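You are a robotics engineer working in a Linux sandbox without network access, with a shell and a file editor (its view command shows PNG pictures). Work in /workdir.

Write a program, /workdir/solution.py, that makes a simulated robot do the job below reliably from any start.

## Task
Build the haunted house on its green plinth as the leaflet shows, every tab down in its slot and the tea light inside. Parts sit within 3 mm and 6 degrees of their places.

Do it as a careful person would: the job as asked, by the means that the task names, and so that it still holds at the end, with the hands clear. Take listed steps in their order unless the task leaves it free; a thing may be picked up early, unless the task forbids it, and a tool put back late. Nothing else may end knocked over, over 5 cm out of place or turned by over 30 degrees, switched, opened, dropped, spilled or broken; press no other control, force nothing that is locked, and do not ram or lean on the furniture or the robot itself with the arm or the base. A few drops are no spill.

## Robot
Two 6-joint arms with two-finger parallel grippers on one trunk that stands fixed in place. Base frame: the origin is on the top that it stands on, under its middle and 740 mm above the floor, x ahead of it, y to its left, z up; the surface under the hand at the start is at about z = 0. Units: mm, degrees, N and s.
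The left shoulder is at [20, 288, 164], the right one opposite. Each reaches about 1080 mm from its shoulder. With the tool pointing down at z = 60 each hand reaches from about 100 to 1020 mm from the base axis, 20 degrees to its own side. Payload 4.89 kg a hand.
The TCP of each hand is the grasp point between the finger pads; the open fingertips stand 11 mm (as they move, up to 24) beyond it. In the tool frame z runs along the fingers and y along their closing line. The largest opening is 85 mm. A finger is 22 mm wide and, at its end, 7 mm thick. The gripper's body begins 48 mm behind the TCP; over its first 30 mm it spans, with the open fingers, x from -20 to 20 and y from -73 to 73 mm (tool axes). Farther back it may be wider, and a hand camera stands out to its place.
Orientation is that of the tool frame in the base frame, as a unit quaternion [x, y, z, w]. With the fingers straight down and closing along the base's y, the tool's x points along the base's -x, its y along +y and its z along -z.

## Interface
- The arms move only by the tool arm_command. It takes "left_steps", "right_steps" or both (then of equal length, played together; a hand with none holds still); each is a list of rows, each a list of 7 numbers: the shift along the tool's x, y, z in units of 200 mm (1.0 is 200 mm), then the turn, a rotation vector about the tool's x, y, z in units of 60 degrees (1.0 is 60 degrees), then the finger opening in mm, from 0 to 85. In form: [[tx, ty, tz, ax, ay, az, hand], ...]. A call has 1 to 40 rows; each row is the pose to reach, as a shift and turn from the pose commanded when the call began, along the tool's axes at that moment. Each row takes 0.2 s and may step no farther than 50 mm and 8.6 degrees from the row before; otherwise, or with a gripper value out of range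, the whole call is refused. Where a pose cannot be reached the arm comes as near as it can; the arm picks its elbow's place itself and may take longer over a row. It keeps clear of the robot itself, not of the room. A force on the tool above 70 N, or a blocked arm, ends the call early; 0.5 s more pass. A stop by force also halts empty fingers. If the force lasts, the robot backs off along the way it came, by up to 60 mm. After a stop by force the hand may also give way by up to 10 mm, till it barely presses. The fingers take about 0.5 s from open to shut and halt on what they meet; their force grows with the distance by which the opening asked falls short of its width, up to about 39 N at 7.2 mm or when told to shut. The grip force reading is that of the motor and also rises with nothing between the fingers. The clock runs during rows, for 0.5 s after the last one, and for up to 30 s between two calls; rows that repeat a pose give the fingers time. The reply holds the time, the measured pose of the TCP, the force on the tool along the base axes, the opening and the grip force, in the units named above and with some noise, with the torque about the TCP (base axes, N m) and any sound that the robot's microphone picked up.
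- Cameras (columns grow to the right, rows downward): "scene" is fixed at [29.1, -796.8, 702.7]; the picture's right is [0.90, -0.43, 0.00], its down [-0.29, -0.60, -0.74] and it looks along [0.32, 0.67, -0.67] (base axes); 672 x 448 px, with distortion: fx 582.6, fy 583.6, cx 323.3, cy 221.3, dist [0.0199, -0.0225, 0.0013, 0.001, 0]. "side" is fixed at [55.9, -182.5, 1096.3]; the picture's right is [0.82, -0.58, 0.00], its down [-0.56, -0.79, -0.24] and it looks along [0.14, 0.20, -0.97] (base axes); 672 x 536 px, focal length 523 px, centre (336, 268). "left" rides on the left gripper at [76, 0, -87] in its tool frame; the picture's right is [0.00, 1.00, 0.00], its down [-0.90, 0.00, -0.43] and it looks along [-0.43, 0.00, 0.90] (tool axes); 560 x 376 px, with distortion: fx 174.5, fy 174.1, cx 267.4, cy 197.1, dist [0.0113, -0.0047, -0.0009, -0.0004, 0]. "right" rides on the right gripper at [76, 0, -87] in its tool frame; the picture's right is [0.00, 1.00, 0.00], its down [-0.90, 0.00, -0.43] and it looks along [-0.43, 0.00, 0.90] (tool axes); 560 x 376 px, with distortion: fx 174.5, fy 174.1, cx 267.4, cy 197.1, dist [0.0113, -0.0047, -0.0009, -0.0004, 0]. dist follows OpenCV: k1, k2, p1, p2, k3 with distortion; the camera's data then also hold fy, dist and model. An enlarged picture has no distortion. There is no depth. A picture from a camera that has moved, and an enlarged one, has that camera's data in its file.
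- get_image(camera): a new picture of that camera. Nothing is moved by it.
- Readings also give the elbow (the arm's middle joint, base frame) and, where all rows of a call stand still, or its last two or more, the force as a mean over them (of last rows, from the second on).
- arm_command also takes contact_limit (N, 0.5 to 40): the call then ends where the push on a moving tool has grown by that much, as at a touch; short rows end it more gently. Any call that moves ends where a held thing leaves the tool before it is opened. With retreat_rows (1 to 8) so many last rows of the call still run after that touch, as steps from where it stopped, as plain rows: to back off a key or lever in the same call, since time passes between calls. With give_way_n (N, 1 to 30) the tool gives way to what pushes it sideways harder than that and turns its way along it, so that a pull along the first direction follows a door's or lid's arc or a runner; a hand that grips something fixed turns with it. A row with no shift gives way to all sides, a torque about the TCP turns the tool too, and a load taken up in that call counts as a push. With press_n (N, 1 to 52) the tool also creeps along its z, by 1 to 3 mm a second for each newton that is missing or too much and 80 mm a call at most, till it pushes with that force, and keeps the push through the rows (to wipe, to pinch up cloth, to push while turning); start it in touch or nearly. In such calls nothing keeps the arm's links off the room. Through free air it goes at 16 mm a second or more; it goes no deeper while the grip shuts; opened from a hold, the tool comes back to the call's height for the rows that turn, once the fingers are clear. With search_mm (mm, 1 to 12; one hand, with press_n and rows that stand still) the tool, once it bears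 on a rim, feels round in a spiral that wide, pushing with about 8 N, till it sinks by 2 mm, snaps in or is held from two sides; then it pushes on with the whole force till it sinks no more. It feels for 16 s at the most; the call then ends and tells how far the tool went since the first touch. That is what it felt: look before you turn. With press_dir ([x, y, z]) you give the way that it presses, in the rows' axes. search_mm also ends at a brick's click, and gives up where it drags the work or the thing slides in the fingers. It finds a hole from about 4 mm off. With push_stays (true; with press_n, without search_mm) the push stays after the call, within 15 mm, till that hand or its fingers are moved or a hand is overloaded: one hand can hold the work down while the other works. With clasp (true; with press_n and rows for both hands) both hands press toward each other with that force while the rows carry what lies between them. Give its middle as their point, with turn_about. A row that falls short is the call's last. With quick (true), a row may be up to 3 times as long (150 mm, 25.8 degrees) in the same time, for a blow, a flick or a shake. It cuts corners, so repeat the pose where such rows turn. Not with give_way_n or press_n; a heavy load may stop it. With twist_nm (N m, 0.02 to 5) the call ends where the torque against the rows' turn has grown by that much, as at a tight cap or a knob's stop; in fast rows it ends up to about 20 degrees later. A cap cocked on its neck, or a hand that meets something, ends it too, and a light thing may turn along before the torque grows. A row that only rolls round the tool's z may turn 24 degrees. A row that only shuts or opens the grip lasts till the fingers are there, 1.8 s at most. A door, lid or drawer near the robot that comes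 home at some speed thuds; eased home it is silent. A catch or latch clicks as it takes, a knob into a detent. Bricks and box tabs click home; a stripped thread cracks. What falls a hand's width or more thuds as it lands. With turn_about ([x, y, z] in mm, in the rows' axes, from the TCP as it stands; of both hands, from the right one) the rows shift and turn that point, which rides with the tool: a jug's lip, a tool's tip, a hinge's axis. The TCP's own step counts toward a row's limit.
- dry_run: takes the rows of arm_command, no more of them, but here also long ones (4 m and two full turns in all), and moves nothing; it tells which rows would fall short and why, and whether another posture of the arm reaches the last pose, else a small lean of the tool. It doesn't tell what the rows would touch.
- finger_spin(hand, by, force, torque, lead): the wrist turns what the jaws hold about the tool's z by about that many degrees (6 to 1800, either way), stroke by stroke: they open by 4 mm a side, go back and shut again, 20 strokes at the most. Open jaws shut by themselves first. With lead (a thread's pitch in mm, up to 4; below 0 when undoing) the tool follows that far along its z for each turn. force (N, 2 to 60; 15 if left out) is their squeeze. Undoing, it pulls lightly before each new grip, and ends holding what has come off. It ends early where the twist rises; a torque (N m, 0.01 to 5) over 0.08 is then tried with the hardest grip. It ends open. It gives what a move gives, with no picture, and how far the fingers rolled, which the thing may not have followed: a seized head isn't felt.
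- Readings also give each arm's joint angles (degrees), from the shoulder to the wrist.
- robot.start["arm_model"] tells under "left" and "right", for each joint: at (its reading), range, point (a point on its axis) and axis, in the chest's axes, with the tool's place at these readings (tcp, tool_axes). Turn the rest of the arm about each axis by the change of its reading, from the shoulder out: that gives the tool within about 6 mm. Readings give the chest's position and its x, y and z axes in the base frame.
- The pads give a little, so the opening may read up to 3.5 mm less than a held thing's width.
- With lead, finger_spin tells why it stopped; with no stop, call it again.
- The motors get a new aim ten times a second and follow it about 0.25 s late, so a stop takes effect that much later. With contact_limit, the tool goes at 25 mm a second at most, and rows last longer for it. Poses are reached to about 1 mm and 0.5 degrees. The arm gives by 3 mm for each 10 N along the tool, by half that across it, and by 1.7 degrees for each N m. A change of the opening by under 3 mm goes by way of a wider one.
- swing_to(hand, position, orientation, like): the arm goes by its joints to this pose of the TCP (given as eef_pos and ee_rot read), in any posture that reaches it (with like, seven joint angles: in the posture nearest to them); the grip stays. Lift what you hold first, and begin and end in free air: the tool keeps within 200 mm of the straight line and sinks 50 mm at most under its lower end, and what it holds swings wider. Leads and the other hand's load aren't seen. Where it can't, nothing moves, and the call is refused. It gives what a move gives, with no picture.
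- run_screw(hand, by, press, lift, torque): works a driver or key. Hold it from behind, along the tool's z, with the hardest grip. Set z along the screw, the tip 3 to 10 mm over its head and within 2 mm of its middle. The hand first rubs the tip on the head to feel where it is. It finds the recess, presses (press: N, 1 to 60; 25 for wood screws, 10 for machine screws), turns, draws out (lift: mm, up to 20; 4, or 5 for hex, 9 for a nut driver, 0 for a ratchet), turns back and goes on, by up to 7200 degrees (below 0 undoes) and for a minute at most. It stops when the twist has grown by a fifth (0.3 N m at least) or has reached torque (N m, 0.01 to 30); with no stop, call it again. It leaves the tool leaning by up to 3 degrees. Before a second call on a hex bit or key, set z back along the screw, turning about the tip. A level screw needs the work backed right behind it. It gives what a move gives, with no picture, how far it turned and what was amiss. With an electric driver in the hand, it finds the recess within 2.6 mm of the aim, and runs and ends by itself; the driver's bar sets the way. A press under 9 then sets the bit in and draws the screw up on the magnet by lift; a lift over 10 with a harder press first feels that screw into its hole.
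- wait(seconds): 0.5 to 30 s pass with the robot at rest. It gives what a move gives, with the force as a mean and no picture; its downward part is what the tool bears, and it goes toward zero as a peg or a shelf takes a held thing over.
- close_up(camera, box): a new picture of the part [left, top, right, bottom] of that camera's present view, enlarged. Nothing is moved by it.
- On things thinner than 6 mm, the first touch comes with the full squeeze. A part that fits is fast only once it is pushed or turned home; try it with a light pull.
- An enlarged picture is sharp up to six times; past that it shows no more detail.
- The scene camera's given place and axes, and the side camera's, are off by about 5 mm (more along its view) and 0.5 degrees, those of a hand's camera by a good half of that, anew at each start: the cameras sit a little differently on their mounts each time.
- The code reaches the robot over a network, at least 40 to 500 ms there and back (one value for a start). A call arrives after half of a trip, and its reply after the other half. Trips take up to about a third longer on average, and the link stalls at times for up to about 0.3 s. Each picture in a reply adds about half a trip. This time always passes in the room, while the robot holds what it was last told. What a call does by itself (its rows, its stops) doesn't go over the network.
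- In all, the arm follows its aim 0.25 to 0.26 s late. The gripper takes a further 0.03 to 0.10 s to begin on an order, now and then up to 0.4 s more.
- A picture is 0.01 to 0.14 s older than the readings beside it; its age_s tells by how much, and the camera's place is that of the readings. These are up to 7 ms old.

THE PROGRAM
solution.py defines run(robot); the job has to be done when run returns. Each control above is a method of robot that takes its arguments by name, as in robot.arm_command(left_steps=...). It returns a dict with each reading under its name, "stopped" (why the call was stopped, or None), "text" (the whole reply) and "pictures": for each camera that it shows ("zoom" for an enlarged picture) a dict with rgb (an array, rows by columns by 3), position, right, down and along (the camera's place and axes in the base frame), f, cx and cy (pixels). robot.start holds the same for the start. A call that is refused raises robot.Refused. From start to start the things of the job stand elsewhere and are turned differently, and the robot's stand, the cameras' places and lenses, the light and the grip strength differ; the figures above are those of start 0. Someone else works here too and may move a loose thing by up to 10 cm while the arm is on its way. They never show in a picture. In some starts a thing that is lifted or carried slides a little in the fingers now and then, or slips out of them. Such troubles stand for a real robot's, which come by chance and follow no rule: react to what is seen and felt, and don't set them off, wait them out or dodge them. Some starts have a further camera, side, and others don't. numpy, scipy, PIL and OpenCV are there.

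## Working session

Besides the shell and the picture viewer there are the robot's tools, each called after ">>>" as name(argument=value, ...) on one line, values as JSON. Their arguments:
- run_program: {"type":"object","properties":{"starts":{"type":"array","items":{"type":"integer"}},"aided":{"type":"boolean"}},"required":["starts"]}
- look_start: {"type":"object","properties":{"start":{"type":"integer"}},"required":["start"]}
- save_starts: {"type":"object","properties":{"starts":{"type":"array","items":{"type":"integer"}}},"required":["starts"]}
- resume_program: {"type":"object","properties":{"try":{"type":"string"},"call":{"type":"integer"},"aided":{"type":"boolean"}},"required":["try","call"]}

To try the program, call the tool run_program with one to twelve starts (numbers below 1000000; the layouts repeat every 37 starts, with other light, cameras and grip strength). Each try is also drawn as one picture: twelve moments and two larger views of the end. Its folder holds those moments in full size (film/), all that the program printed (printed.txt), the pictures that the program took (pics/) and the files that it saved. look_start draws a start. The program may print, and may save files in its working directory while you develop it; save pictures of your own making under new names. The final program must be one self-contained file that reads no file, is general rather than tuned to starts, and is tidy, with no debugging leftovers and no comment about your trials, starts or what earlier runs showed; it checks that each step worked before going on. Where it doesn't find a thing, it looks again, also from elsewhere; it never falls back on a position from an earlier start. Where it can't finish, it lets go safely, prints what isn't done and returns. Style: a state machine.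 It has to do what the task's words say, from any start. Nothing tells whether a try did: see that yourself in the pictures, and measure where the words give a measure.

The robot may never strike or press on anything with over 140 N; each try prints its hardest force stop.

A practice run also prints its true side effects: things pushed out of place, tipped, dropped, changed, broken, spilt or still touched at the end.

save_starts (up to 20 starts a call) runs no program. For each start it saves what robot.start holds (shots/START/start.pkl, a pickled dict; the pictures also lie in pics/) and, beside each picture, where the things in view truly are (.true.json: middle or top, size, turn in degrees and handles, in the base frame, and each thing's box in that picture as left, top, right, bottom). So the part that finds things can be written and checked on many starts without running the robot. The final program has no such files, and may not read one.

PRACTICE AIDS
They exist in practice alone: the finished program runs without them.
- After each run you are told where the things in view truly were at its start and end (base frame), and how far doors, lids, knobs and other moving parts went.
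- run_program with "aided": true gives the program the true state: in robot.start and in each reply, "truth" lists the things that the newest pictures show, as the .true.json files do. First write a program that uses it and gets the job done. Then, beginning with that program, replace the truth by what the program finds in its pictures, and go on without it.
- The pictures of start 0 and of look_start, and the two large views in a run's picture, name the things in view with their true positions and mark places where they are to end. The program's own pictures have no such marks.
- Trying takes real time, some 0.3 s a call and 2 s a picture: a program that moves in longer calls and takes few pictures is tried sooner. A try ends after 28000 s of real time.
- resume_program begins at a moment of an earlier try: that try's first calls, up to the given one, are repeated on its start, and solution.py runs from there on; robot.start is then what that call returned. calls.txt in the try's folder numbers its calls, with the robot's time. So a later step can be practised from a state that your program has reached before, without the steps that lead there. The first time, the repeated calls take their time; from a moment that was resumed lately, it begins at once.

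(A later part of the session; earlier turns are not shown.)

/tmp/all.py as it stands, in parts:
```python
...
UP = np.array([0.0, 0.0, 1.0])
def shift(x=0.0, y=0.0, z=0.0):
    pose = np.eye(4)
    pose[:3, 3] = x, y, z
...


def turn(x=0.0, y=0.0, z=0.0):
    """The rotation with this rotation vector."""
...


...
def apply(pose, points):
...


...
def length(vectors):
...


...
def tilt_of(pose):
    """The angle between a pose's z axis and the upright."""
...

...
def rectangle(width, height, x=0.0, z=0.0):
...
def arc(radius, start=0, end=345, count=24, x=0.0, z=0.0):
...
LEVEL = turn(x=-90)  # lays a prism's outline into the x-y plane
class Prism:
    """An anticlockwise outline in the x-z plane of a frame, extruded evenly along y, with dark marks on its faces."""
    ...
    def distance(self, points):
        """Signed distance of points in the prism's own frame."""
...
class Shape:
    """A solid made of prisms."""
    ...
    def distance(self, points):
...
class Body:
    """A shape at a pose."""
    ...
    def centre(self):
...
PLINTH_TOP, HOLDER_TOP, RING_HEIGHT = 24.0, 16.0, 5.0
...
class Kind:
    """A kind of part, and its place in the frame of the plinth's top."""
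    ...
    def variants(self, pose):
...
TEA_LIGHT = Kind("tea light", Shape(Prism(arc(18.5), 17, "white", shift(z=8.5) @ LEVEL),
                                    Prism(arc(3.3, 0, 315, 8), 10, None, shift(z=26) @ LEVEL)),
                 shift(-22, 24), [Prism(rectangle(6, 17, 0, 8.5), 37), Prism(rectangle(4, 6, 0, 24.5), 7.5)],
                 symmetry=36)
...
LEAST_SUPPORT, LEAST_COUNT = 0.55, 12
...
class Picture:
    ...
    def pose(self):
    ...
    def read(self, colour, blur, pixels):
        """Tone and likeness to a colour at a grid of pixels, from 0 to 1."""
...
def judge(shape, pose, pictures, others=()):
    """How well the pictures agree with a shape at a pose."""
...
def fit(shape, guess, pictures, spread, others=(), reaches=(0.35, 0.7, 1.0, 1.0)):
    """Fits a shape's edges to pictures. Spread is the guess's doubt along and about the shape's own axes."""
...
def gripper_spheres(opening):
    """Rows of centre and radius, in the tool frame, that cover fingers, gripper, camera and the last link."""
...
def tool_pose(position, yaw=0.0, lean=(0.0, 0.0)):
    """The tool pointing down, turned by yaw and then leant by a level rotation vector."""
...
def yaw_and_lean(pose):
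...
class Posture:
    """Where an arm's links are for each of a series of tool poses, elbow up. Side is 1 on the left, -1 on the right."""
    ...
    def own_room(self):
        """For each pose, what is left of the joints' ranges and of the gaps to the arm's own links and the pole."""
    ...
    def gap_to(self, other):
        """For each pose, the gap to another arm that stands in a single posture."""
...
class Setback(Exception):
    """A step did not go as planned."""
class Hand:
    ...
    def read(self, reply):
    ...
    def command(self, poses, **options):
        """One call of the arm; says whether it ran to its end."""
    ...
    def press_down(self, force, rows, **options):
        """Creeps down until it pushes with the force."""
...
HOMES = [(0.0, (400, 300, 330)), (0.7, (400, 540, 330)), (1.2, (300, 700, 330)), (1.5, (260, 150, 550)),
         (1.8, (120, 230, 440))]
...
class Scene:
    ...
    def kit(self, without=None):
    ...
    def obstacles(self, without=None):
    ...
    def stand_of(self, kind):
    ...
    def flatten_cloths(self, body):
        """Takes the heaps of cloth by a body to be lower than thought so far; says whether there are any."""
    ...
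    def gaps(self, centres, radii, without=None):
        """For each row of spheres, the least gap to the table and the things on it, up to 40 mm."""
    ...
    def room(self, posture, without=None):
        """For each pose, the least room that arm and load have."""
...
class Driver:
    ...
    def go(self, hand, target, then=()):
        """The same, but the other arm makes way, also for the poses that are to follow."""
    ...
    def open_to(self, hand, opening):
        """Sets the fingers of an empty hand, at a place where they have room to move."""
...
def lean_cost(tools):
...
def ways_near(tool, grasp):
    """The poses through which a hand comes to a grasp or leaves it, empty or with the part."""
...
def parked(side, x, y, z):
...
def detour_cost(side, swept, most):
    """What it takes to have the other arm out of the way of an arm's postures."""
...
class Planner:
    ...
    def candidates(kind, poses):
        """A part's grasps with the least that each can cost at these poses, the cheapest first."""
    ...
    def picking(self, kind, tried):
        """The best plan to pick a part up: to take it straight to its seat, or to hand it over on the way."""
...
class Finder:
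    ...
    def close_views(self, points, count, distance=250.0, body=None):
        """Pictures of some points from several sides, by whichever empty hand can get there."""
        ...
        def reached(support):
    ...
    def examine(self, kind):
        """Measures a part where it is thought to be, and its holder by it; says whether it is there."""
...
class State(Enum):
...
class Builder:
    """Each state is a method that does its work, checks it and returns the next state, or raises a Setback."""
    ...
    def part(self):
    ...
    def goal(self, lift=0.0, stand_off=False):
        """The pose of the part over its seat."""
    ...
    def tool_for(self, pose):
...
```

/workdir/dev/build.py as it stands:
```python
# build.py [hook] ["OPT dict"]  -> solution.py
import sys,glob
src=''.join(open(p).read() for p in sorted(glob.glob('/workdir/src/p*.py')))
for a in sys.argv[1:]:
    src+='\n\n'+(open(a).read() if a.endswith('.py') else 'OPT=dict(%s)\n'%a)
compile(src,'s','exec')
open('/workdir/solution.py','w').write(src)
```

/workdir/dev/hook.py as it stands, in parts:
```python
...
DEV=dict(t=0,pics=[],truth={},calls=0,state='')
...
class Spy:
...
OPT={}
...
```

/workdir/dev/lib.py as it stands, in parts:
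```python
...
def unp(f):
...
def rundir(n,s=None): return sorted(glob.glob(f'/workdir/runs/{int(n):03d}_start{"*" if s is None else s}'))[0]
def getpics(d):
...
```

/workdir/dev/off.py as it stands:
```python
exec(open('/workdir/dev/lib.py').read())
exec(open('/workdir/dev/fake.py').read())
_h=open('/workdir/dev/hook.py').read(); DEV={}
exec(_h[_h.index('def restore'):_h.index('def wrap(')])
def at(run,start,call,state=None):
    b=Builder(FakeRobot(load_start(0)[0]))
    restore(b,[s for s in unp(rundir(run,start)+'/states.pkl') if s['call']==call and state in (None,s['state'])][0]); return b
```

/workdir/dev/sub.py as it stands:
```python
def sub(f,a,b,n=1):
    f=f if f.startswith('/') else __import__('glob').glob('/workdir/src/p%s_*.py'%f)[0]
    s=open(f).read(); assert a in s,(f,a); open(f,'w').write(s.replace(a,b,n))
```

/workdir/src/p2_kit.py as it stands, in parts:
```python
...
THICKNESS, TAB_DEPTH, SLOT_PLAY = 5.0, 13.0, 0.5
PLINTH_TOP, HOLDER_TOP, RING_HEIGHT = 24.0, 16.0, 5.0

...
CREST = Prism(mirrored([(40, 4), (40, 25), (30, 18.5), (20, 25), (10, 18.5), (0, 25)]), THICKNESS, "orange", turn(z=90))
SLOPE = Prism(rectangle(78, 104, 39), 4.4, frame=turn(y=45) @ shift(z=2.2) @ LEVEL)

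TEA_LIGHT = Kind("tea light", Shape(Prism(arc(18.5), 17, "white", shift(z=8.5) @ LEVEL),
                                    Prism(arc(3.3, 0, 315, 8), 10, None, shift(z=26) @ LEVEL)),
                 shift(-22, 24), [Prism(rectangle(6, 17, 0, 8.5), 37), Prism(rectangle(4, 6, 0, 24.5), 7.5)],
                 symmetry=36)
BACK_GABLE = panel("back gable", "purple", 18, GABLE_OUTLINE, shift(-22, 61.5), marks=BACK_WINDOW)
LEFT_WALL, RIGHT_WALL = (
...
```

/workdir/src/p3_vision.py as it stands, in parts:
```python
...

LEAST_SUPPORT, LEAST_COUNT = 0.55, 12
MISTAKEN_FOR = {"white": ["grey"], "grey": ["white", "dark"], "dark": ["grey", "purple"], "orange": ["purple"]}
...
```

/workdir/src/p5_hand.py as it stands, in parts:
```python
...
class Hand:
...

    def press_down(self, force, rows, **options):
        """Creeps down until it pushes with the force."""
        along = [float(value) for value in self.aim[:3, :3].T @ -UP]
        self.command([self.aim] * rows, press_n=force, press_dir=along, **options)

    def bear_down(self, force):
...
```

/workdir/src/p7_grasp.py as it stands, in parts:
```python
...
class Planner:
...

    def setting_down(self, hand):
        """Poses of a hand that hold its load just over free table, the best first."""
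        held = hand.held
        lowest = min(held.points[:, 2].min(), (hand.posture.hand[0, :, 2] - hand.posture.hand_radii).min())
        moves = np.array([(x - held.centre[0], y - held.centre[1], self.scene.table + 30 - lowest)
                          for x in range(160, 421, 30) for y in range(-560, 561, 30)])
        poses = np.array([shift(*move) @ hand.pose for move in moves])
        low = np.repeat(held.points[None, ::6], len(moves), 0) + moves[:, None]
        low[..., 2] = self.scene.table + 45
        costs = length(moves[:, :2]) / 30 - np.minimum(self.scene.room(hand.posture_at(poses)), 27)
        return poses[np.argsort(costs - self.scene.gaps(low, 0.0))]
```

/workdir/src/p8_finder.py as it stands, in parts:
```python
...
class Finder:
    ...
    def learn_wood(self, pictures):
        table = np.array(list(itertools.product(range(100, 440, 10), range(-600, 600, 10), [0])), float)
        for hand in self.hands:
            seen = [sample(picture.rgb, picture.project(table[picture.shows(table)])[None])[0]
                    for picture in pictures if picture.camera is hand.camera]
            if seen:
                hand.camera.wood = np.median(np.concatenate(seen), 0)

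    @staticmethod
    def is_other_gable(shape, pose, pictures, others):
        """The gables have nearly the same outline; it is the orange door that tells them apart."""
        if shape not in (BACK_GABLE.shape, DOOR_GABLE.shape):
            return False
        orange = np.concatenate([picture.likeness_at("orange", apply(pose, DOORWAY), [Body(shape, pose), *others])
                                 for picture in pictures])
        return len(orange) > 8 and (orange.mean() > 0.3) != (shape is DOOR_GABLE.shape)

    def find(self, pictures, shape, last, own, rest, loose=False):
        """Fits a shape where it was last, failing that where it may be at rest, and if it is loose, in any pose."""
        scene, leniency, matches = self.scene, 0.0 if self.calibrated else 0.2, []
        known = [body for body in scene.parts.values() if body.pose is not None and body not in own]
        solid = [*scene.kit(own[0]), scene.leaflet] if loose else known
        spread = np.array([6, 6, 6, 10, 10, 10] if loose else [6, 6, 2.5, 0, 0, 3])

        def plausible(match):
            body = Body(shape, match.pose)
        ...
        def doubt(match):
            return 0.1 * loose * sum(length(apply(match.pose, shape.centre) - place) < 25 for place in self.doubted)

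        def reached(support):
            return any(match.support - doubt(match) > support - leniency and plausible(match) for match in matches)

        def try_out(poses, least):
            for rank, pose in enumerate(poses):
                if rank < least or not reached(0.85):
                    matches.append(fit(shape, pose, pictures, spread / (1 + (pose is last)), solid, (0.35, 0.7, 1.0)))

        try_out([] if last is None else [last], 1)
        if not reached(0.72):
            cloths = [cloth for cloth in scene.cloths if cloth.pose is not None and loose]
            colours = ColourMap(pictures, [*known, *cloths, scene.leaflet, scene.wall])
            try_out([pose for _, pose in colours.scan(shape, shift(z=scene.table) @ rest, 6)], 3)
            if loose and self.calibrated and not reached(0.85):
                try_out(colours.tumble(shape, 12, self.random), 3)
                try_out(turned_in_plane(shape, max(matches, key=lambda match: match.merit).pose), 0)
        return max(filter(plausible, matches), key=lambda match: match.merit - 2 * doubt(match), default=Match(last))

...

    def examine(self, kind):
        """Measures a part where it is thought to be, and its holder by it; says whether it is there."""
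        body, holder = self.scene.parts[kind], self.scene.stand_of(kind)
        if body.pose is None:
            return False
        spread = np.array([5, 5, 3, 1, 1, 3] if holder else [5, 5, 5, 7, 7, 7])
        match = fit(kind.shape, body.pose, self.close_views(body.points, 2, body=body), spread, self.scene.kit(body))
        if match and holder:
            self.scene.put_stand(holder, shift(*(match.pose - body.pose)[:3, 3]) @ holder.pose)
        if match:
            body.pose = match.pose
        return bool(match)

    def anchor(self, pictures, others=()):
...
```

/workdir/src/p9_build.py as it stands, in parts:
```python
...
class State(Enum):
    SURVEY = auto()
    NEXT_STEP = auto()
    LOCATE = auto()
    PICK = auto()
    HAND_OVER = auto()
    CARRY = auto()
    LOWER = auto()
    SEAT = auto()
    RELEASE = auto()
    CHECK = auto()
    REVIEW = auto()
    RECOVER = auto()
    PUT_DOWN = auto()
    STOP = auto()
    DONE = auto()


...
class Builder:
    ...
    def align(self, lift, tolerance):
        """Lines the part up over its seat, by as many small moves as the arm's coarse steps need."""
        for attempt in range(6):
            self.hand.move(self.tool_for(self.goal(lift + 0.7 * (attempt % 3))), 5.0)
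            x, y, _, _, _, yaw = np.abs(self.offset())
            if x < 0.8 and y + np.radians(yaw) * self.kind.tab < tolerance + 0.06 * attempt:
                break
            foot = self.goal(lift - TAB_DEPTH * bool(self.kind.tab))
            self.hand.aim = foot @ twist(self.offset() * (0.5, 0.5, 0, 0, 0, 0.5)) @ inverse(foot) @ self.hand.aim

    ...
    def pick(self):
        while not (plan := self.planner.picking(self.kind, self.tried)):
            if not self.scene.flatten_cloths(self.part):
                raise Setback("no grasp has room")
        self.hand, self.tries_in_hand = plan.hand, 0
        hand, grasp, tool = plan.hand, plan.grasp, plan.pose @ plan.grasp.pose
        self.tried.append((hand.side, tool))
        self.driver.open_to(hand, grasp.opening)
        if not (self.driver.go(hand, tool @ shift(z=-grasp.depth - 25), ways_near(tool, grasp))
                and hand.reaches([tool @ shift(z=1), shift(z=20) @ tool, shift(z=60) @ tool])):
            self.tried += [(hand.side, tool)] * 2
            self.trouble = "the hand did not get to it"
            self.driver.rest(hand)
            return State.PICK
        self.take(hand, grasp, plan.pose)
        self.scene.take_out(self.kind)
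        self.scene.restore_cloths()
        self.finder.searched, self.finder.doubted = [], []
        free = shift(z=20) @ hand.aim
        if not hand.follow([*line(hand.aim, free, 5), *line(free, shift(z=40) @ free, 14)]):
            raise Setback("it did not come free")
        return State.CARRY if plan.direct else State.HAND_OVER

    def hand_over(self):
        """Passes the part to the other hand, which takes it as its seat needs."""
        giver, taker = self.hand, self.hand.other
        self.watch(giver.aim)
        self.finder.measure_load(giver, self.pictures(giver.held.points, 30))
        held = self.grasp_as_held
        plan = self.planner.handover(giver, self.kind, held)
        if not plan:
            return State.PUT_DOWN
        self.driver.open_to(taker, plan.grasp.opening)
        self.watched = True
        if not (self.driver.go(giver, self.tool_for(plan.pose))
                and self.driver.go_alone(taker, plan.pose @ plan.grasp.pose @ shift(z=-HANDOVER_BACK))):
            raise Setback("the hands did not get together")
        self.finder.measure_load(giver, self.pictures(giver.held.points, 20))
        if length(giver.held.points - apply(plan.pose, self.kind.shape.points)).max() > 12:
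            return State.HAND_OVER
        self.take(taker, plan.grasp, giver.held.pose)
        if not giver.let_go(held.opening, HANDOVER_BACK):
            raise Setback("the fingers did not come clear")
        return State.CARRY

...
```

View /tmp/a.png

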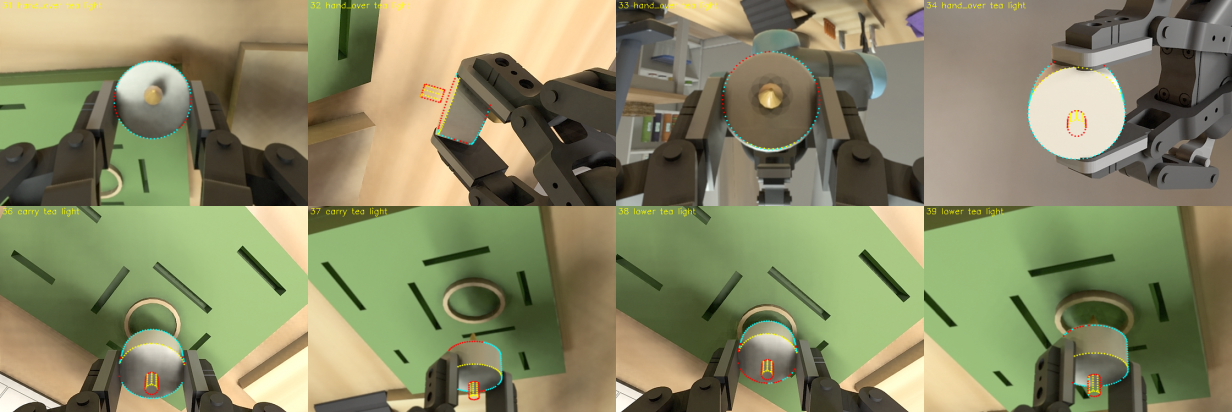

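```bash
cd /workdir; export OMP_NUM_THREADS=1; cat > /tmp/y3.py <<'E'
exec(open('/workdir/dev/off.py').read())
flame=Shape(TEA_LIGHT.shape.prisms[1])
for a in sys.argv[1:]:
    run,start=map(int,a.split(':')); d=rundir(run,start); P=getpics(d); out=[]
    for f in unp(d+'/fits.pkl'):
        if f['name']=='tea light' and f['state'].startswith(('locate','pick')) and f['pics']:
            pics=[P[n] for n in f['pics']]
            for p,t,m in zip(pics,f['tools'],f['mounts']): p.tool=t; p.camera.mount=m
            poses=f['pose'],f['pose']@shift(z=17)@turn(x=180)
            M=[judge(flame,e,pics,[Body(TEA_LIGHT.shape,e)]) for e in poses]
            out.append('%s t%d %.2f/%d vs %.2f/%d'%(f['state'][:3],tilt_of(f['pose']),M[0].support,M[0].count,M[1].support,M[1].count))
    print(a,' | '.join(out),flush=True); del P
E
python3 /tmp/y3.py 28:21 28:22 28:26 28:27 27:12 27:14 27:17 27:18 26:39 26:44 25:38 25:56 25:72
cat > /tmp/y4.py <<'E'
exec(open('/workdir/dev/off.py').read())
b=at(28,26,409,'pick'); sc=b.scene; k=b.kind; pose=b.part.pose
rows=[]
for least,g in b.planner.candidates(k,[pose]):
    for h in b.hands:
        for v in k.variants(pose):
            tool=v@g.pose
            if not np.isfinite(lean_cost(tool)): continue
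            sw=Posture(h.side,ways_near(tool,g),g.opening); sh=Posture(h.side,tool,g.width)
            gh=sc.gaps(sw.hand,sw.hand_radii*1.15,b.part)
            rows.append((min(gh[0],sc.gaps(sh.hand,sh.hand_radii*1.15,b.part)[0]),gh[1:].min(),sw.own_room().min(),sc.room(sw,b.part).min(),h.side,g.width,40*lean_cost(tool),g.depth,sw))
rows.sort(key=lambda r:-min(r[0]+2.5,r[1]))
print(len(rows))
for r in rows[:24]: print(np.round(r[:8],1), [round(r[8].gap_to(parked(-r[4],*pl)).min()) for c,pl in HOMES])
E
python3 /tmp/y4.py
```

```text
28:21 loc t0 0.74/60 vs 0.00/0 | pic t0 0.79/30 vs 0.00/0 | loc t135 0.00/0 vs 0.73/60 | pic t135 0.00/0 vs 0.83/30 | loc t133 0.82/15 vs 0.08/60 | pic t134 0.83/16 vs 0.16/30
28:22 loc t0 0.65/60 vs 0.00/0 | pic t0 0.80/30 vs 0.00/0 | loc t0 0.69/60 vs 0.00/0 | pic t0 0.79/30 vs 0.00/0
28:26 loc t0 0.76/60 vs 0.00/0 | pic t0 0.94/30 vs 0.00/0 | loc t92 0.87/60 vs 0.14/41 | pic t92 0.70/30 vs 0.15/22
28:27 loc t0 0.74/60 vs 0.00/0 | pic t0 0.81/30 vs 0.00/0 | loc t93 0.73/38 vs 0.25/48 | pic t92 0.78/30 vs 0.20/16
27:12 loc t0 0.81/60 vs 0.00/0 | pic t0 0.17/30 vs 0.00/0 | loc t1 0.85/60 vs 0.00/0 | pic t0 0.86/30 vs 0.00/0
27:14 loc t0 0.79/60 vs 0.00/0 | pic t0 0.91/30 vs 0.00/0
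27:17 loc t0 0.79/60 vs 0.00/0 | pic t0 0.89/30 vs 0.00/0
27:18 loc t1 0.77/60 vs 0.00/0 | pic t0 0.84/30 vs 0.00/0
26:39 loc t0 0.61/60 vs 0.00/0 | pic t0 0.83/30 vs 0.00/0
26:44 loc t0 0.70/60 vs 0.00/0 | pic t0 0.89/30 vs 0.00/0
25:38 loc t0 0.77/60 vs 0.00/0 | pic t0 0.83/30 vs 0.00/0
25:56 loc t0 0.71/60 vs 0.00/0 | pic t0 0.88/30 vs 0.00/0 | loc t1 0.77/60 vs 0.00/0 | pic t0 0.82/30 vs 0.00/0
25:72 loc t0 0.76/60 vs 0.00/0 | pic t0 0.63/30 vs 0.00/0
476
[ 0.3 10.2 11.4  0.3  1.  37.  31.7  5.2] [-38, -89, -78, -28, -28]
[   0.3   10.2 -124.2 -119.2   -1.    37.    31.7    5.2] [100, 100, 100, 100, 100]
[ 0.3 10.2 11.4  0.3  1.  37.  31.7  5.2] [-38, -89, -78, -28, -28]
[   0.3   10.2 -124.2 -119.2   -1.    37.    31.7    5.2] [100, 100, 100, 100, 100]
[ -0.5  10.6 -11.4  -6.4   1.   37.   23.1   4.7] [-52, -83, -99, -40, -40]
[  -0.5   10.6 -152.4 -172.8   -1.    37.    23.1    4.7] [100, 100, 100, 100, 100]
[ -0.5  10.6 -11.4  -6.4   1.   37.   23.1   4.7] [-52, -83, -99, -40, -40]
[  -0.5   10.6 -152.4 -172.8   -1.    37.    23.1    4.7] [100, 100, 100, 100, 100]
[ -0.5   8.5 -91.8 -86.8   1.   37.   41.1   5.1] [-49, -63, -92, -49, -49]
[  -0.5    8.5 -146.8 -141.8   -1.    37.    41.1    5.1] [100, 100, 100, 100, 100]
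[ -0.5   8.5 -91.8 -86.8   1.   37.   41.1   5.1] [-49, -63, -92, -49, -49]
[  -0.5    8.5 -146.8 -141.8   -1.    37.    41.1    5.1] [100, 100, 100, 100, 100]
[ -0.9  10.2 -17.4 -12.4   1.   28.   23.1   5.2] [-58, -84, -96, -46, -46]
[  -0.9   10.2 -152.6 -173.3   -1.    28.    23.1    5.2] [100, 100, 100, 100, 100]
[ -0.9  10.2 -17.4 -12.4   1.   28.   23.1   5.2] [-58, -84, -96, -46, -46]
[  -0.9   10.2 -152.6 -173.3   -1.    28.    23.1    5.2] [100, 100, 100, 100, 100]
[ -0.9   9.6 -84.3 -79.3   1.   37.   29.6   5. ] [-51, -51, -90, -51, -51]
[  -0.9    9.6 -147.9 -142.9   -1.    37.    29.6    5. ] [100, 100, 100, 100, 100]
[ -0.9   9.6 -84.3 -79.3   1.   37.   29.6   5. ] [-51, -51, -90, -51, -51]
[  -0.9    9.6 -147.9 -142.9   -1.    37.    29.6    5. ] [100, 100, 100, 100, 100]
[-1.   9.2  5.8 -1.   1.  28.  31.7  6. ] [-45, -88, -87, -35, -35]
[  -1.     9.2 -182.7 -229.4   -1.    28.    31.7    6. ] [100, 100, 100, 100, 100]
[-1.   9.2  5.8 -1.   1.  28.  31.7  6. ] [-45, -88, -87, -35, -35]
[  -1.     9.2 -182.7 -229.4   -1.    28.    31.7    6. ] [100, 100, 100, 100, 100]
```

```bash
cd /workdir; cat > /tmp/ed.py <<'E'
exec(open('dev/sub.py').read())
sub('7','''    def setting_down(self, hand):''','''    def freeing_moves(self, body):
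        """Level moves that take a body to free table within easy reach, the best first."""
        scene, points = self.scene, body.points[::3]
        moves = np.array([(*place, 0) for radius in (60, 110) for place in arc(radius)])
        gaps = np.array([scene.gaps(points + share * moves[:, None], 0.0, body) for share in np.linspace(0, 1, 9)])
        moves = moves[gaps.min(0) > np.minimum(gaps[0], 0) - 2.5]
        ends = (points + moves[:, None]) * (1, 1, 0) + 10 * UP
        free = np.min([other.distance(ends).min(1) for other in scene.obstacles(body)], 0)
        tools = np.array([tool_pose(body.centre + move + 20 * UP) for move in moves])
        handy = np.max([Posture(hand.side, tools, 50).own_room() for hand in self.hands], 0)
        return moves[np.argsort(length(moves) / 20 - np.minimum(free, 40) - np.minimum(handy, 40) / 2)]

    def dragging(self, kind):
        """A hand, its pose with the shut fingertips just over a part and a move that frees the part, if there are any."""
        body, spheres = self.scene.parts[kind], gripper_spheres(0)
        column = body.centre + np.arange(80, -20, -0.5)[:, None] * UP
        touch = column[np.argmin(np.maximum(body.distance(column), 0))] + 5 * UP
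        leans = [(0, 0), *arc(20, 0, 315, 8), *arc(40, 0, 315, 8)]
        tools = [tool_pose((0, 0, 0), yaw, lean) for lean in leans for yaw in range(0, 360, 45)]
        tips = [min(apply(tool, spheres[:, :3]) - UP * spheres[:, 3:], key=lambda point: point[2]) for tool in tools]
        tools = np.array([shift(*(touch - tip)) @ tool for tool, tip in zip(tools, tips)])
        for move, hand in itertools.product(self.freeing_moves(body)[:8], self.hands):
            stages = np.array([shift(*(share * move + lift * UP)) for share in (0, 0.3, 0.6, 1) for lift in (0, 50)])
            room = np.min([self.scene.room(Posture(hand.side, stage @ tools, 0), body) for stage in stages], 0)
            for tool in tools[room > 4]:
                if np.isfinite(detour_cost(hand.side, Posture(hand.side, stages @ tool, 0), np.inf)):
                    return hand, tool, shift(*move)
        raise Setback("no grasp has room")

    def setting_down(self, hand):''')
sub('5','''    def press_down(self, force, rows, **options):
        """Creeps down until it pushes with the force."""
        along = [float(value) for value in self.aim[:3, :3].T @ -UP]
        self.command([self.aim] * rows, press_n=force, press_dir=along, **options)
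''','''    def press_down(self, force, rows, move=np.eye(4), **options):
        """Creeps down until it pushes with the force, and keeps that push through a level move."""
        along = [float(value) for value in self.aim[:3, :3].T @ -UP]
        poses = [shift(*(share * move[:3, 3])) @ self.aim for share in np.linspace(1 / rows, 1, rows)]
        self.command(poses, press_n=force, press_dir=along, **options)
''')
sub('9','''    HAND_OVER = auto()
''','''    DRAG = auto()
    HAND_OVER = auto()
''')
sub('9','''            if not self.scene.flatten_cloths(self.part):
                raise Setback("no grasp has room")
''','''            if not self.scene.flatten_cloths(self.part):
                return State.DRAG
''')
sub('9','''    def hand_over(self):''','''    def drag(self):
        """Draws a part that no grasp has room for to free table, with the shut fingertips pressed on it."""
        if self.scene.stand_of(self.kind) or not self.finder.examine(self.kind, SURE_SUPPORT):
            raise Setback("no grasp has room")
        self.hand, tool, move = self.planner.dragging(self.kind)
        hand = self.hand
        self.driver.open_to(hand, 0.0)
        if not (self.driver.go(hand, shift(z=50) @ tool, [tool, move @ tool]) and hand.move(tool, 10, contact_limit=4)):
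            raise Setback("the hand did not get to it")
        hand.press_down(4, 8)
        hand.press_down(4, 24, move)
        self.part.pose = move @ self.part.pose
        return State.RECOVER

    def hand_over(self):''')
sub('3','''LEAST_SUPPORT, LEAST_COUNT = 0.55, 12''','''LEAST_SUPPORT, SURE_SUPPORT, LEAST_COUNT = 0.55, 0.72, 12''')
sub('8','''        if not reached(0.72):''','''        if not reached(SURE_SUPPORT):''')
sub('8','''    def examine(self, kind):''','''    def examine(self, kind, least_support=LEAST_SUPPORT):''')
sub('8','''        match = fit(kind.shape, body.pose, self.close_views(body.points, 2, body=body), spread, self.scene.kit(body))
''','''        pictures, others = self.close_views(body.points, 2, body=body), self.scene.kit(body)
        match = fit(kind.shape, body.pose, pictures, spread, others)
''')
sub('8','''        if match:
            body.pose = match.pose
        return bool(match)
''','''        if match:
            body.pose = self.by_its_flame(match.pose, pictures, others) if kind is TEA_LIGHT else match.pose
        return match and match.support > least_support
''')
sub('8','''    def find(self, pictures, shape''','''    @staticmethod
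    def by_its_flame(pose, pictures, others):
        """The tea light's body looks the same either way up; it is the flame that tells its pose."""
        matches = [judge(FLAME, each, pictures, [Body(TEA_LIGHT.shape, each), *others])
                   for each in (pose, pose @ shift(z=CUP_HEIGHT) @ turn(x=180))]
        return max(matches, key=lambda match: match.count * (match.support - 0.35)).pose

    def find(self, pictures, shape''')
sub('2','''TEA_LIGHT = Kind("tea light", Shape(Prism(arc(18.5), 17, "white", shift(z=8.5) @ LEVEL),
                                    Prism(arc(3.3, 0, 315, 8), 10, None, shift(z=26) @ LEVEL)),
                 shift(-22, 24), [Prism(rectangle(6, 17, 0, 8.5), 37), Prism(rectangle(4, 6, 0, 24.5), 7.5)],
                 symmetry=36)
''','''CUP = Prism(arc(18.5), CUP_HEIGHT, "white", shift(z=CUP_HEIGHT / 2) @ LEVEL)
FLAME = Shape(Prism(arc(3.3, 0, 315, 8), 10, None, shift(z=26) @ LEVEL))

TEA_LIGHT = Kind("tea light", Shape(CUP, *FLAME.prisms), shift(-22, 24),
                 [Prism(rectangle(6, 17, 0, 8.5), 37), Prism(rectangle(4, 6, 0, 24.5), 7.5)], symmetry=36)
''')
sub('2','''@ LEVEL)

CUP =''','''@ LEVEL)
CUP =''')
sub('2','''PLINTH_TOP, HOLDER_TOP, RING_HEIGHT = 24.0, 16.0, 5.0''','''PLINTH_TOP, HOLDER_TOP, RING_HEIGHT, CUP_HEIGHT = 24.0, 16.0, 5.0, 17.0''')
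sub('8','''            return 0.1 * loose * sum(length(apply(match.pose, shape.centre) - place) < 25 for place in self.doubted)
''','''            failures = sum(length(apply(match.pose, shape.centre) - place) < 25 for place in self.doubted)
            return loose * (0.1 * failures + 12 / max(match.count, 1))
''')
sub('9','''            self.hand.move(self.tool_for(self.goal(lift + 0.7 * (attempt % 3))), 5.0)
''','''            if not self.hand.move(self.tool_for(self.goal(lift + 0.7 * (attempt % 3))), 5.0, contact_limit=6):
                raise Setback("it met something over its seat")
''')
E
python3 /tmp/ed.py; export OMP_NUM_THREADS=1; cat > /tmp/y4.py <<'E'
exec(open('/workdir/dev/off.py').read())
b=at(28,26,409,'pick'); sc=b.scene; k=b.kind; t=time.time()
print(b.planner.freeing_moves(b.part)[:8].round())
h,tool,move=b.planner.dragging(k); print(h.name,tool[:3,3],yaw_and_lean(tool),move[:3,3],time.time()-t)
b.part.pose=move@b.part.pose; p=b.planner.picking(k,[]); print(p.hand and p.hand.name,p.cost,p.direct)
E
python3 /tmp/y4.py
```

```text
[[-55.  95.   0.]
 [-78.  78.   0.]
 [-52.  30.   0.]
 [-95.  55.   0.]
 [-42.  42.   0.]
 [-58.  16.   0.]
 [-28. 106.   0.]
 [-60.   0.   0.]]
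left [ 193.27 -404.54   45.29] (np.float64(180.0), array([-14.14,  14.14])) [-28.47 106.25   0.  ] 3.7905056476593018
None inf True
```

```bash
cd /workdir; cat > /tmp/ed.py <<'E'
exec(open('dev/sub.py').read())
sub('7','''        handy = np.max([Posture(hand.side, tools, 50).own_room() for hand in self.hands], 0)
        return moves[np.argsort(length(moves) / 20 - np.minimum(free, 40) - np.minimum(handy, 40) / 2)]
''','''        handy = Posture(1 if body.centre[1] > 0 else -1, tools, 50).own_room()
        return moves[np.argsort(length(moves) / 20 - np.minimum(free, 40) - np.clip(handy, -80, 30) / 2)]
''')
sub('7','''for radius in (60, 110) for place in arc(radius)])''','''for radius in (50, 90, 140) for place in arc(radius)])''')
E
python3 /tmp/ed.py; export OMP_NUM_THREADS=1; cat >> /tmp/y4.py <<'E'
b=at(28,26,409,'pick'); sc=b.scene; body=b.part; points=body.points[::3]
for m in arc(90,210,330,9):
    m=np.array([*m,0]); g=[sc.gaps(points+s*m,0.0,body) for s in np.linspace(0,1,9)]
    print(m.round(),np.round(g,1),Posture(-1,tool_pose(body.centre+m+20*UP),50).own_room())
E
python3 /tmp/y4.py
```

```text
[[  -0. -140.    0.]
 [ -36. -135.    0.]
 [  -0.  -90.    0.]
 [ -50.    0.    0.]
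 [ -78.   45.    0.]
 [ -87.   23.    0.]
 [ -78.  -45.    0.]
 [ -64.  -64.    0.]]
left [ 193.27 -404.54   45.29] (np.float64(180.0), array([-14.14,  14.14])) [ -0. -90.   0.] 1.1624882221221924
None inf True
[-78. -45.   0.] [0.  0.9 0.9 0.9 0.9 0.9 0.9 0.9 0.9] [-107.13]
[-64. -64.   0.] [0.  0.9 0.9 0.9 0.9 0.9 0.9 0.9 0.9] [-107.13]
[-45. -78.   0.] [0.  0.9 0.9 0.9 0.9 0.9 0.9 0.9 0.9] [-107.13]
[-23. -87.   0.] [0.  0.6 0.9 0.9 0.9 0.9 0.9 0.9 0.9] [-107.13]
[ -0. -90.   0.] [0.  0.  0.  0.  0.  0.9 0.9 0.9 0.9] [-37.61]
[ 23. -87.   0.] [ 0.  -0.9 -1.8 -2.6 -3.  -4.4  0.9  0.9  0.9] [-26.54]
[ 45. -78.   0.] [ 0.  -1.6 -3.2 -4.5 -6.4 -7.7 -2.4  0.9  0.9] [-18.96]
[ 64. -64.   0.] [ 0.  -2.2 -4.9 -7.1 -7.7 -7.7 -7.7 -4.4  0.9] [-15.79]
[ 78. -45.   0.] [ 0.  -2.8 -5.6 -7.7 -7.7 -7.7 -7.7 -7.7 -7.7] [-12.86]
```

```bash
cd /workdir; python3 - <<'E'
exec(open('dev/sub.py').read())
sub('7','np.minimum(gaps[0], 0) - 2.5]','np.minimum(gaps[0], 0) - 5]')
E
export OMP_NUM_THREADS=1; python3 /tmp/y4.py | head -10; python3 dev/build.py dev/hook.py "most=8,until='ghost',resume=('/workdir/runs/028_start26/states.pkl',409,'pick')"
```

```text
[[  36. -135.    0.]
 [  -0. -140.    0.]
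 [ -36. -135.    0.]
 [  23.  -87.    0.]
 [  -0.  -90.    0.]
 [ -50.    0.    0.]
 [ -64.   64.    0.]
 [ -90.    0.    0.]]
left [ 193.27 -404.54   45.29] (np.float64(180.0), array([-14.14,  14.14])) [ 23.29 -86.93   0.  ] 1.3829598426818848
None inf True
```

>>> resume_program(try="028_start26", call=409)

```text
start 26: the program crashed; ended at 1035 s after 0 calls; force stops 0; side effects: none; picture: runs/029_start26/film.png
truly, at the start (base frame, mm): house plinth middle [279.0, -2.0, 15.0], turned -88.0 degrees; back gable middle [310.0, 400.0, 67.0], turned -90.0 degrees; side wall middle [236.0, 400.0, 44.0], turned -90.0 degrees; door gable middle [310.0, 280.0, 67.0], turned -90.0 degrees; bare tree middle [310.0, -315.0, 54.0], turned -90.0 degrees; ghost figure middle [310.0, -398.0, 41.0], turned -90.0 degrees; gravestone middle [236.0, -400.0, 32.0], turned -90.0 degrees; picket fence middle [236.0, -318.0, 27.0], turned -90.0 degrees; side wall middle [236.0, 280.0, 44.0], turned -90.0 degrees; battery tea light middle [177.0, 193.0, 18.0], turned -156.0 degrees; house roof middle [380.0, -192.0, 48.0], turned -97.0 degrees; purple t-shirt middle [482.0, -405.0, 36.0], its own corners (two of the hem, then the upper outer ends) [[483.0, -325.0, 2.0], [493.0, -397.0, 2.0], [390.0, -452.0, 1.0], [565.0, -350.0, 1.0]], the middle of its top edge [469.0, -487.0, 5.0], 19% lying open; haunted house leaflet middle [617.0, -8.0, 133.0], turned -91.0 degrees; orange t-shirt middle [478.0, 425.0, 36.0], its own corners (two of the hem, then the upper outer ends) [[477.0, 346.0, 2.0], [467.0, 418.0, 2.0], [570.0, 472.0, 1.0], [395.0, 370.0, 1.0]], the middle of its top edge [491.0, 507.0, 5.0], 20% lying open; wall holder middle [273.0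, 300.0, 8.0], turned -90.0 degrees; figure holder middle [273.0, -280.0, 8.0], turned -90.0 degrees
truly, at the end (base frame, mm): house plinth middle [279.0, -2.0, 15.0], turned -88.0 degrees; back gable middle [339.0, 22.0, 75.0], turned 92.0 degrees; side wall middle [304.0, -21.0, 52.0], turned -178.0 degrees; door gable middle [265.0, 20.0, 75.0], turned -88.0 degrees; bare tree middle [310.0, -315.0, 54.0], turned -90.0 degrees; ghost figure middle [195.0, -406.0, 12.0], turned -16.0 degrees; gravestone middle [235.0, -400.0, 32.0], turned -90.0 degrees; picket fence middle [235.0, -318.0, 27.0], turned -90.0 degrees; side wall middle [301.0, 64.0, 52.0], turned 2.0 degrees; battery tea light middle [302.0, 20.0, 42.0], turned 87.0 degrees; house roof middle [302.0, 21.0, 123.0], turned -88.0 degrees; purple t-shirt middle [482.0, -405.0, 36.0], its own corners (two of the hem, then the upper outer ends) [[483.0, -325.0, 2.0], [493.0, -397.0, 2.0], [390.0, -452.0, 1.0], [565.0, -350.0, 1.0]], the middle of its top edge [469.0, -487.0, 5.0], 19% lying open; figure holder middle [273.0, -280.0, 8.0], turned -90.0 degrees; haunted house leaflet middle [617.0, -8.0, 133.0], turned -91.0 degrees; wall holder middle [273.0, 300.0, 8.0], turned -90.0 degrees; orange t-shirt middle [478.0, 425.0, 36.0], its own corners (two of the hem, then the upper outer ends) [[477.0, 346.0, 2.0], [467.0, 418.0, 2.0], [570.0, 472.0, 1.0], [395.0, 370.0, 1.0]], the middle of its top edge [491.0, 507.0, 5.0], 20% lying open
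Traceback (most recent call last):
  File "solution.py", line 2168, in run
    b=DEV['b']=Builder(Spy(robot)); DEV['random']=np.random.default_rng(int(abs(b.hands[0].pose[0,3])*10)+OPT.get('seed',0))
               ~~~~~~~^^^^^^^^^^^^
  File "solution.py", line 1771, in __init__
    self.hands = left, right = Hand(robot, "left", 1), Hand(robot, "right", -1)
                               ~~~~^^^^^^^^^^^^^^^^^^
  File "solution.py", line 867, in __init__
    view = robot.start["pictures"][name]
           ~~~~~~~~~~~~~~~~~~~~~~~^^^^^^
KeyError: 'left'
```

```bash
cd /workdir; python3 - <<'E'
exec(open('dev/sub.py').read())
sub('/workdir/dev/hook.py','''    b=DEV['b']=Builder(Spy(robot));''','''    spy=Spy(robot)
    if 'resume' in OPT:
        spy.start=dict(robot.wait(seconds=0.5)); spy.start['pictures']={n:robot.get_image(camera=n)['pictures'][n] for n in ('left','right')}
    b=DEV['b']=Builder(spy);''')
E
python3 dev/build.py dev/hook.py "most=8,until='ghost',resume=('/workdir/runs/028_start26/states.pkl',409,'pick')"
```

```text
(no output)
```

>>> resume_program(try="028_start26", call=409)

```text
start 26: the program ran to its end; ended at 2289 s after 400 calls; force stops 0; side effects: none; picture: runs/030_start26/film.png
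truly, at the start (base frame, mm): house plinth middle [279.0, -2.0, 15.0], turned -88.0 degrees; back gable middle [310.0, 400.0, 67.0], turned -90.0 degrees; side wall middle [236.0, 400.0, 44.0], turned -90.0 degrees; door gable middle [310.0, 280.0, 67.0], turned -90.0 degrees; bare tree middle [310.0, -315.0, 54.0], turned -90.0 degrees; ghost figure middle [310.0, -398.0, 41.0], turned -90.0 degrees; gravestone middle [236.0, -400.0, 32.0], turned -90.0 degrees; picket fence middle [236.0, -318.0, 27.0], turned -90.0 degrees; side wall middle [236.0, 280.0, 44.0], turned -90.0 degrees; battery tea light middle [177.0, 193.0, 18.0], turned -156.0 degrees; house roof middle [380.0, -192.0, 48.0], turned -97.0 degrees; purple t-shirt middle [482.0, -405.0, 36.0], its own corners (two of the hem, then the upper outer ends) [[483.0, -325.0, 2.0], [493.0, -397.0, 2.0], [390.0, -452.0, 1.0], [565.0, -350.0, 1.0]], the middle of its top edge [469.0, -487.0, 5.0], 19% lying open; haunted house leaflet middle [617.0, -8.0, 133.0], turned -91.0 degrees; orange t-shirt middle [478.0, 425.0, 36.0], its own corners (two of the hem, then the upper outer ends) [[477.0, 346.0, 2.0], [467.0, 418.0, 2.0], [570.0, 472.0, 1.0], [395.0, 370.0, 1.0]], the middle of its top edge [491.0, 507.0, 5.0], 20% lying open; wall holder middle [273.0, 300.0, 8.0], turned -90.0 degrees; figure holder middle [273.0, -280.0, 8.0], turned -90.0 degrees
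truly, at the end (base frame, mm): house plinth middle [279.0, -2.0, 15.0], turned -88.0 degrees; back gable middle [339.0, 22.0, 75.0], turned 92.0 degrees; side wall middle [304.0, -21.0, 52.0], turned -178.0 degrees; door gable middle [265.0, 20.0, 75.0], turned -88.0 degrees; bare tree middle [311.0, -316.0, 54.0], turned -89.0 degrees; ghost figure middle [270.0, -70.0, 49.0], turned -87.0 degrees; gravestone middle [240.0, -402.0, 32.0], turned -89.0 degrees; picket fence middle [237.0, -320.0, 27.0], turned -89.0 degrees; side wall middle [301.0, 64.0, 52.0], turned 2.0 degrees; house roof middle [302.0, 21.0, 123.0], turned -88.0 degrees; figure holder middle [273.0, -281.0, 8.0], turned -89.0 degrees; haunted house leaflet middle [617.0, -8.0, 133.0], turned -91.0 degrees; purple t-shirt middle [482.0, -405.0, 36.0], its own corners (two of the hem, then the upper outer ends) [[483.0, -325.0, 2.0], [493.0, -397.0, 2.0], [390.0, -452.0, 1.0], [565.0, -350.0, 1.0]], the middle of its top edge [469.0, -487.0, 5.0], 19% lying open; wall holder middle [273.0, 300.0, 8.0], turned -90.0 degrees
setbacks: ['hand_over ghost: the hands did not get together', 'hand_over ghost: the hands did not get together']
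```

```bash
cd /workdir; grep -v -E "fit (plinth|back|left|right|door|tea|roof)|find (plinth|holder)" runs/030_start26/log.txt | cut -c1-185 | head -90
```

```text
    0 c409 PICK GHOST
    0 c409 DRAG GHOST
 1048 c414     fit ghost [0, 1] sup 0.90/0.71 n272 at [ 189.6 -430.5    9.6] yaw 164.4 tilt 84.5 d [ 0.  -0.  -0.1  0.1  0.1 -0. ]
 1069 c420 RECOVER GHOST
 1145 c449     find ghost 2-10 sup 0.84/0.56 n754 at [ 193.6 -413.3   11.2] yaw -10.1 tilt 85.9 moved 82.8 41.6s
 1145 c449 REVIEW GHOST
 1189 c456 NEXT_STEP GHOST
 1189 c456 LOCATE GHOST
 1201 c461     fit ghost [14, 15] sup 0.85/0.71 n271 at [ 190.1 -437.9    9.3] yaw -10.1 tilt 85.7 d [0.1 0.1 0.1 0.2 0.  0.2]
 1201 c461 PICK GHOST
 1201 c461 DRAG GHOST
 1216 c466     fit ghost [16, 17] sup 0.78/0.64 n270 at [ 189.8 -437.7    9.3] yaw -10.2 tilt 85.5 d [-0.3 -0.1  0.2  0.2  0.1 -0.1]
 1246 c474 RECOVER GHOST
 1343 c511     find ghost 18-29 sup 0.81/0.58 n883 at [ 192.  -417.5   11. ] yaw 176.0 tilt 86.0 moved 85.2 37.9s
 1343 c511 REVIEW GHOST
 1388 c519 NEXT_STEP GHOST
 1388 c519 LOCATE GHOST
 1407 c524     fit ghost [33, 34] sup 0.84/0.66 n269 at [ 191.1 -442.4    8.9] yaw 176.1 tilt 85.8 d [-0.1 -0.4  0.  -0.2  0.1 -0.5]
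 1407 c524 PICK GHOST
 1407 c524 DRAG GHOST
 1417 c528     fit ghost [35, 36] sup 0.83/0.66 n265 at [ 191.4 -442.1    9.5] yaw 176.1 tilt 85.9 d [-0.4  0.5  0.3  0.1 -0.   0. ]
 1447 c536 RECOVER GHOST
 1568 c576     find ghost 37-48 sup 0.85/0.68 n1246 at [ 190.9 -422.1   10.2] yaw -178.5 tilt 86.1 moved 85.1 60.1s
 1568 c576 REVIEW GHOST
 1610 c583 NEXT_STEP GHOST
 1610 c583 LOCATE GHOST
 1629 c588     fit ghost [52, 53] sup 0.85/0.65 n271 at [ 192.3 -446.8    8.8] yaw -178.4 tilt 86.1 d [-0.3  0.2  0.2  0.   0.1 -0.4]
 1629 c588 PICK GHOST
 1629 c588 DRAG GHOST
 1640 c592     fit ghost [54, 55] sup 0.82/0.55 n267 at [ 192.1 -446.8    9. ] yaw -178.5 tilt 86.1 d [ 0.1  0.3  0.1 -0.  -0.   0.3]
 1661 c598 RECOVER GHOST
 1790 c641     find ghost 56-67 sup 0.92/0.70 n745 at [ 189.3 -425.1    3.4] yaw -170.5 tilt 90.1 moved 87.0 8.1s
 1790 c641 REVIEW GHOST
 1834 c648 NEXT_STEP GHOST
 1834 c648 LOCATE GHOST
 1850 c652     fit ghost [71, 72] sup 0.79/0.56 n278 at [ 193.2 -450.     3. ] yaw -170.5 tilt 90.0 d [ 0.3 -0.4 -0.2 -0.1 -0.1 -0.3]
 1850 c652 PICK GHOST
 1850 c652 DRAG GHOST
 1862 c656     fit ghost [73, 74] sup 0.79/0.53 n278 at [ 193.1 -450.3    2.9] yaw -170.5 tilt 90.0 d [ 0.1 -0.1 -0.3  0.   0.1  0.1]
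 1887 c662 RECOVER GHOST
 1975 c699     find ghost 75-86 sup 0.88/0.65 n716 at [ 195.4 -449.9    2.9] yaw -162.0 tilt 90.1 moved 114.8 8.9s
 1975 c699 REVIEW GHOST
 2020 c707 NEXT_STEP GHOST
 2020 c707 LOCATE GHOST
 2045 c712     fit ghost [90, 91] sup 0.78/0.55 n267 at [ 203.  -473.2    3.2] yaw -162.3 tilt 90.2 d [-0.   0.2  0.5  0.1 -0.2 -0.6]
 2045 c712 PICK GHOST
 2045 c712   handover left direct cost 0.4 w5 o23 d34 tcp [-0.   0.  52.9] along [ 0.  0. -1.] at [400. 166. 181.] lean 67 0.3s
 2045 c712   picking right indirect cost 10.4 w37 o56 d12 tcp [ -0.  -19.1  -3.2] along [0.   0.71 0.71] at [ 204. -476.   22.] lean 44 1.8s
 2055 c717     fit ghost [92] sup 0.86/0.70 n143 at [ 202.9 -474.     2.8] yaw 17.5 tilt 90.3 d [-0.4  0.4 -0.8 -0.2  0.2 -0. ]
 2065 c724      shut right 38.0 F [ 0.  -0.9  8.3] [0.  0.  0.5]
 2067 c725 HAND_OVER GHOST
 2067 c726     fit ghost [93] sup 0.75/0.66 n135 at [ 201.  -468.6   73.3] yaw 107.4 tilt 135.3 d [ 0.1 -0.2 -0.4  0.1  0.  -0. ]
 2067 c726   handover left direct cost 0.4 w5 o23 d34 tcp [-0.   0.  52.9] along [ 0.  0. -1.] at [400. 166. 181.] lean 67 0.3s
 2070 c727   SETBACK the hands did not get together
 2070 c727 RECOVER GHOST
 2079 c728       ! arm_command {'contact_limit': 15} None right hand out of reach, approached as far as the arm can: row 3 (row 3: the arm would meet the robot's body; short by 6.0 mm a
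 2079 c728       short right [-29.36   0.37  29.79  -0.02  -0.21  -0.11] [ 204.1 -477.   110.2] [ 0.  -0.2 -0.7]
 2115 c745 CARRY GHOST
 2115 c745 HAND_OVER GHOST
 2130 c749     fit ghost [100, 101] sup 0.91/0.75 n233 at [ 213.4 -504.4  143. ] yaw 107.4 tilt 156.5 d [  1.1   0.    3.8   0.2 -21.2   0.1]
 2130 c749   handover left direct cost 0.4 w5 o23 d34 tcp [-0.   0.  52.9] along [ 0.  0. -1.] at [400. 238. 246.] lean 98 0.3s
 2133 c750   SETBACK the hands did not get together
 2133 c750 RECOVER GHOST
 2181 c767 CARRY GHOST
 2181 c767 HAND_OVER GHOST
 2192 c771     fit ghost [108, 109] sup 0.60/0.35 n229 at [ 428.9 -539.9  317. ] yaw 179.7 tilt 159.4 d [  1.4  -0.    0.2  -0.1 -20.7   0.2]
 2192 c771     fit ghost [108, 109] sup 0.70/0.55 n239 at [ 429.3 -540.   314.2] yaw -179.9 tilt 158.3 d [ -0.1  -0.1   3.2  -0.  -41.8  -0.2]
 2192 c771     fit ghost [108, 109] sup 0.70/0.55 n239 at [ 429.2 -540.   314.1] yaw -179.8 tilt 158.2 d [ 2.  -0.1  2.6 -0.1 -1.9 -0.2]
 2192 c771     fit ghost [108, 109] sup 0.24/0.13 n219 at [ 431.2 -539.8  322.3] yaw 179.9 tilt 134.0 d [ 2.9  0.1 -4.2  0.1  0.8 -0.1]
 2192 c771     fit ghost [108, 109] sup 0.38/0.26 n234 at [ 437.2 -540.1  319.9] yaw -178.4 tilt 112.1 d [ -6.8  -0.2   3.    0.6 -23.   -0.4]
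 2192 c771     fit ghost [108, 109] sup 0.27/0.15 n222 at [ 427.3 -539.9  314.9] yaw 179.6 tilt 117.0 d [-1.1  0.1  3.6 -0.  -7.1  0. ]
 2192 c771     fit ghost [108, 109] sup 0.33/0.25 n220 at [ 431.6 -540.   318.4] yaw -179.2 tilt 112.1 d [-1.6 -0.1  0.8  0.   2.  -0.2]
 2192 c771   handover left direct cost 0.4 w5 o23 d34 tcp [-0.   0.  52.9] along [ 0.  0. -1.] at [330. 236. 241.] lean 109 0.2s
 2232 c781     fit ghost [110, 111] sup 0.93/0.76 n239 at [330.2 187.2 269.7] yaw 79.2 tilt 111.0 d [-0.1 -0.2  0.5 -0.1 -0.3 -0.3]
 2232 c782     fit ghost [112] sup 0.87/0.65 n116 at [329.2 185.9 258.2] yaw -1.2 tilt 109.6 d [ 0.1  0.1  0.  -0.4 -0.3  0.5]
 2243 c787      shut left 5.1 F [ 0.4 -0.6  0.8] [-0.4 -0.2  0.1]
 2247 c789 CARRY GHOST
 2271 c795     fit ghost [113, 114] sup 0.92/0.74 n173 at [255.2 -92.7 113.1] yaw -88.3 tilt 179.9 d [ 0.5 -0.3 -1.2 -0.1 -0.2  0.6]
 2271 c795 LOWER GHOST
 2277 c799     fit ghost [115, 116] sup 0.86/0.73 n173 at [268.8 -77.3  89.6] yaw -87.2 tilt 179.8 d [ 0.   0.  -0.1 -0.  -0.  -0. ]
 2277 c799 SEAT GHOST
 2280 c800      {'contact_limit': 6} off [ 0.67 -0.02 15.52 -0.03  0.08  0.03] F [ 0.4 -0.4 -0.4] open 4.7
 2282 c801      {'press_n': 4} off [ 0.07  0.1   5.82 -0.03  0.08  0.03] F [ 0.   0.  -0.2] open 4.7
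 2284 c802      {'press_n': 9} off [ 0.07 -0.    0.12 -0.03  0.08  0.03] F [0.3 1.7 7.7] open 4.7
 2284 c802 RELEASE GHOST
 2288 c804 CHECK GHOST
 2288 c806     fit ghost [117, 118] sup 0.88/0.71 n214 at [269.6 -70.7  24.5] yaw -87.3 tilt 0.1 d [ 0.3 -0.2 -0.1 -0.1 -0.1  0.5]
```

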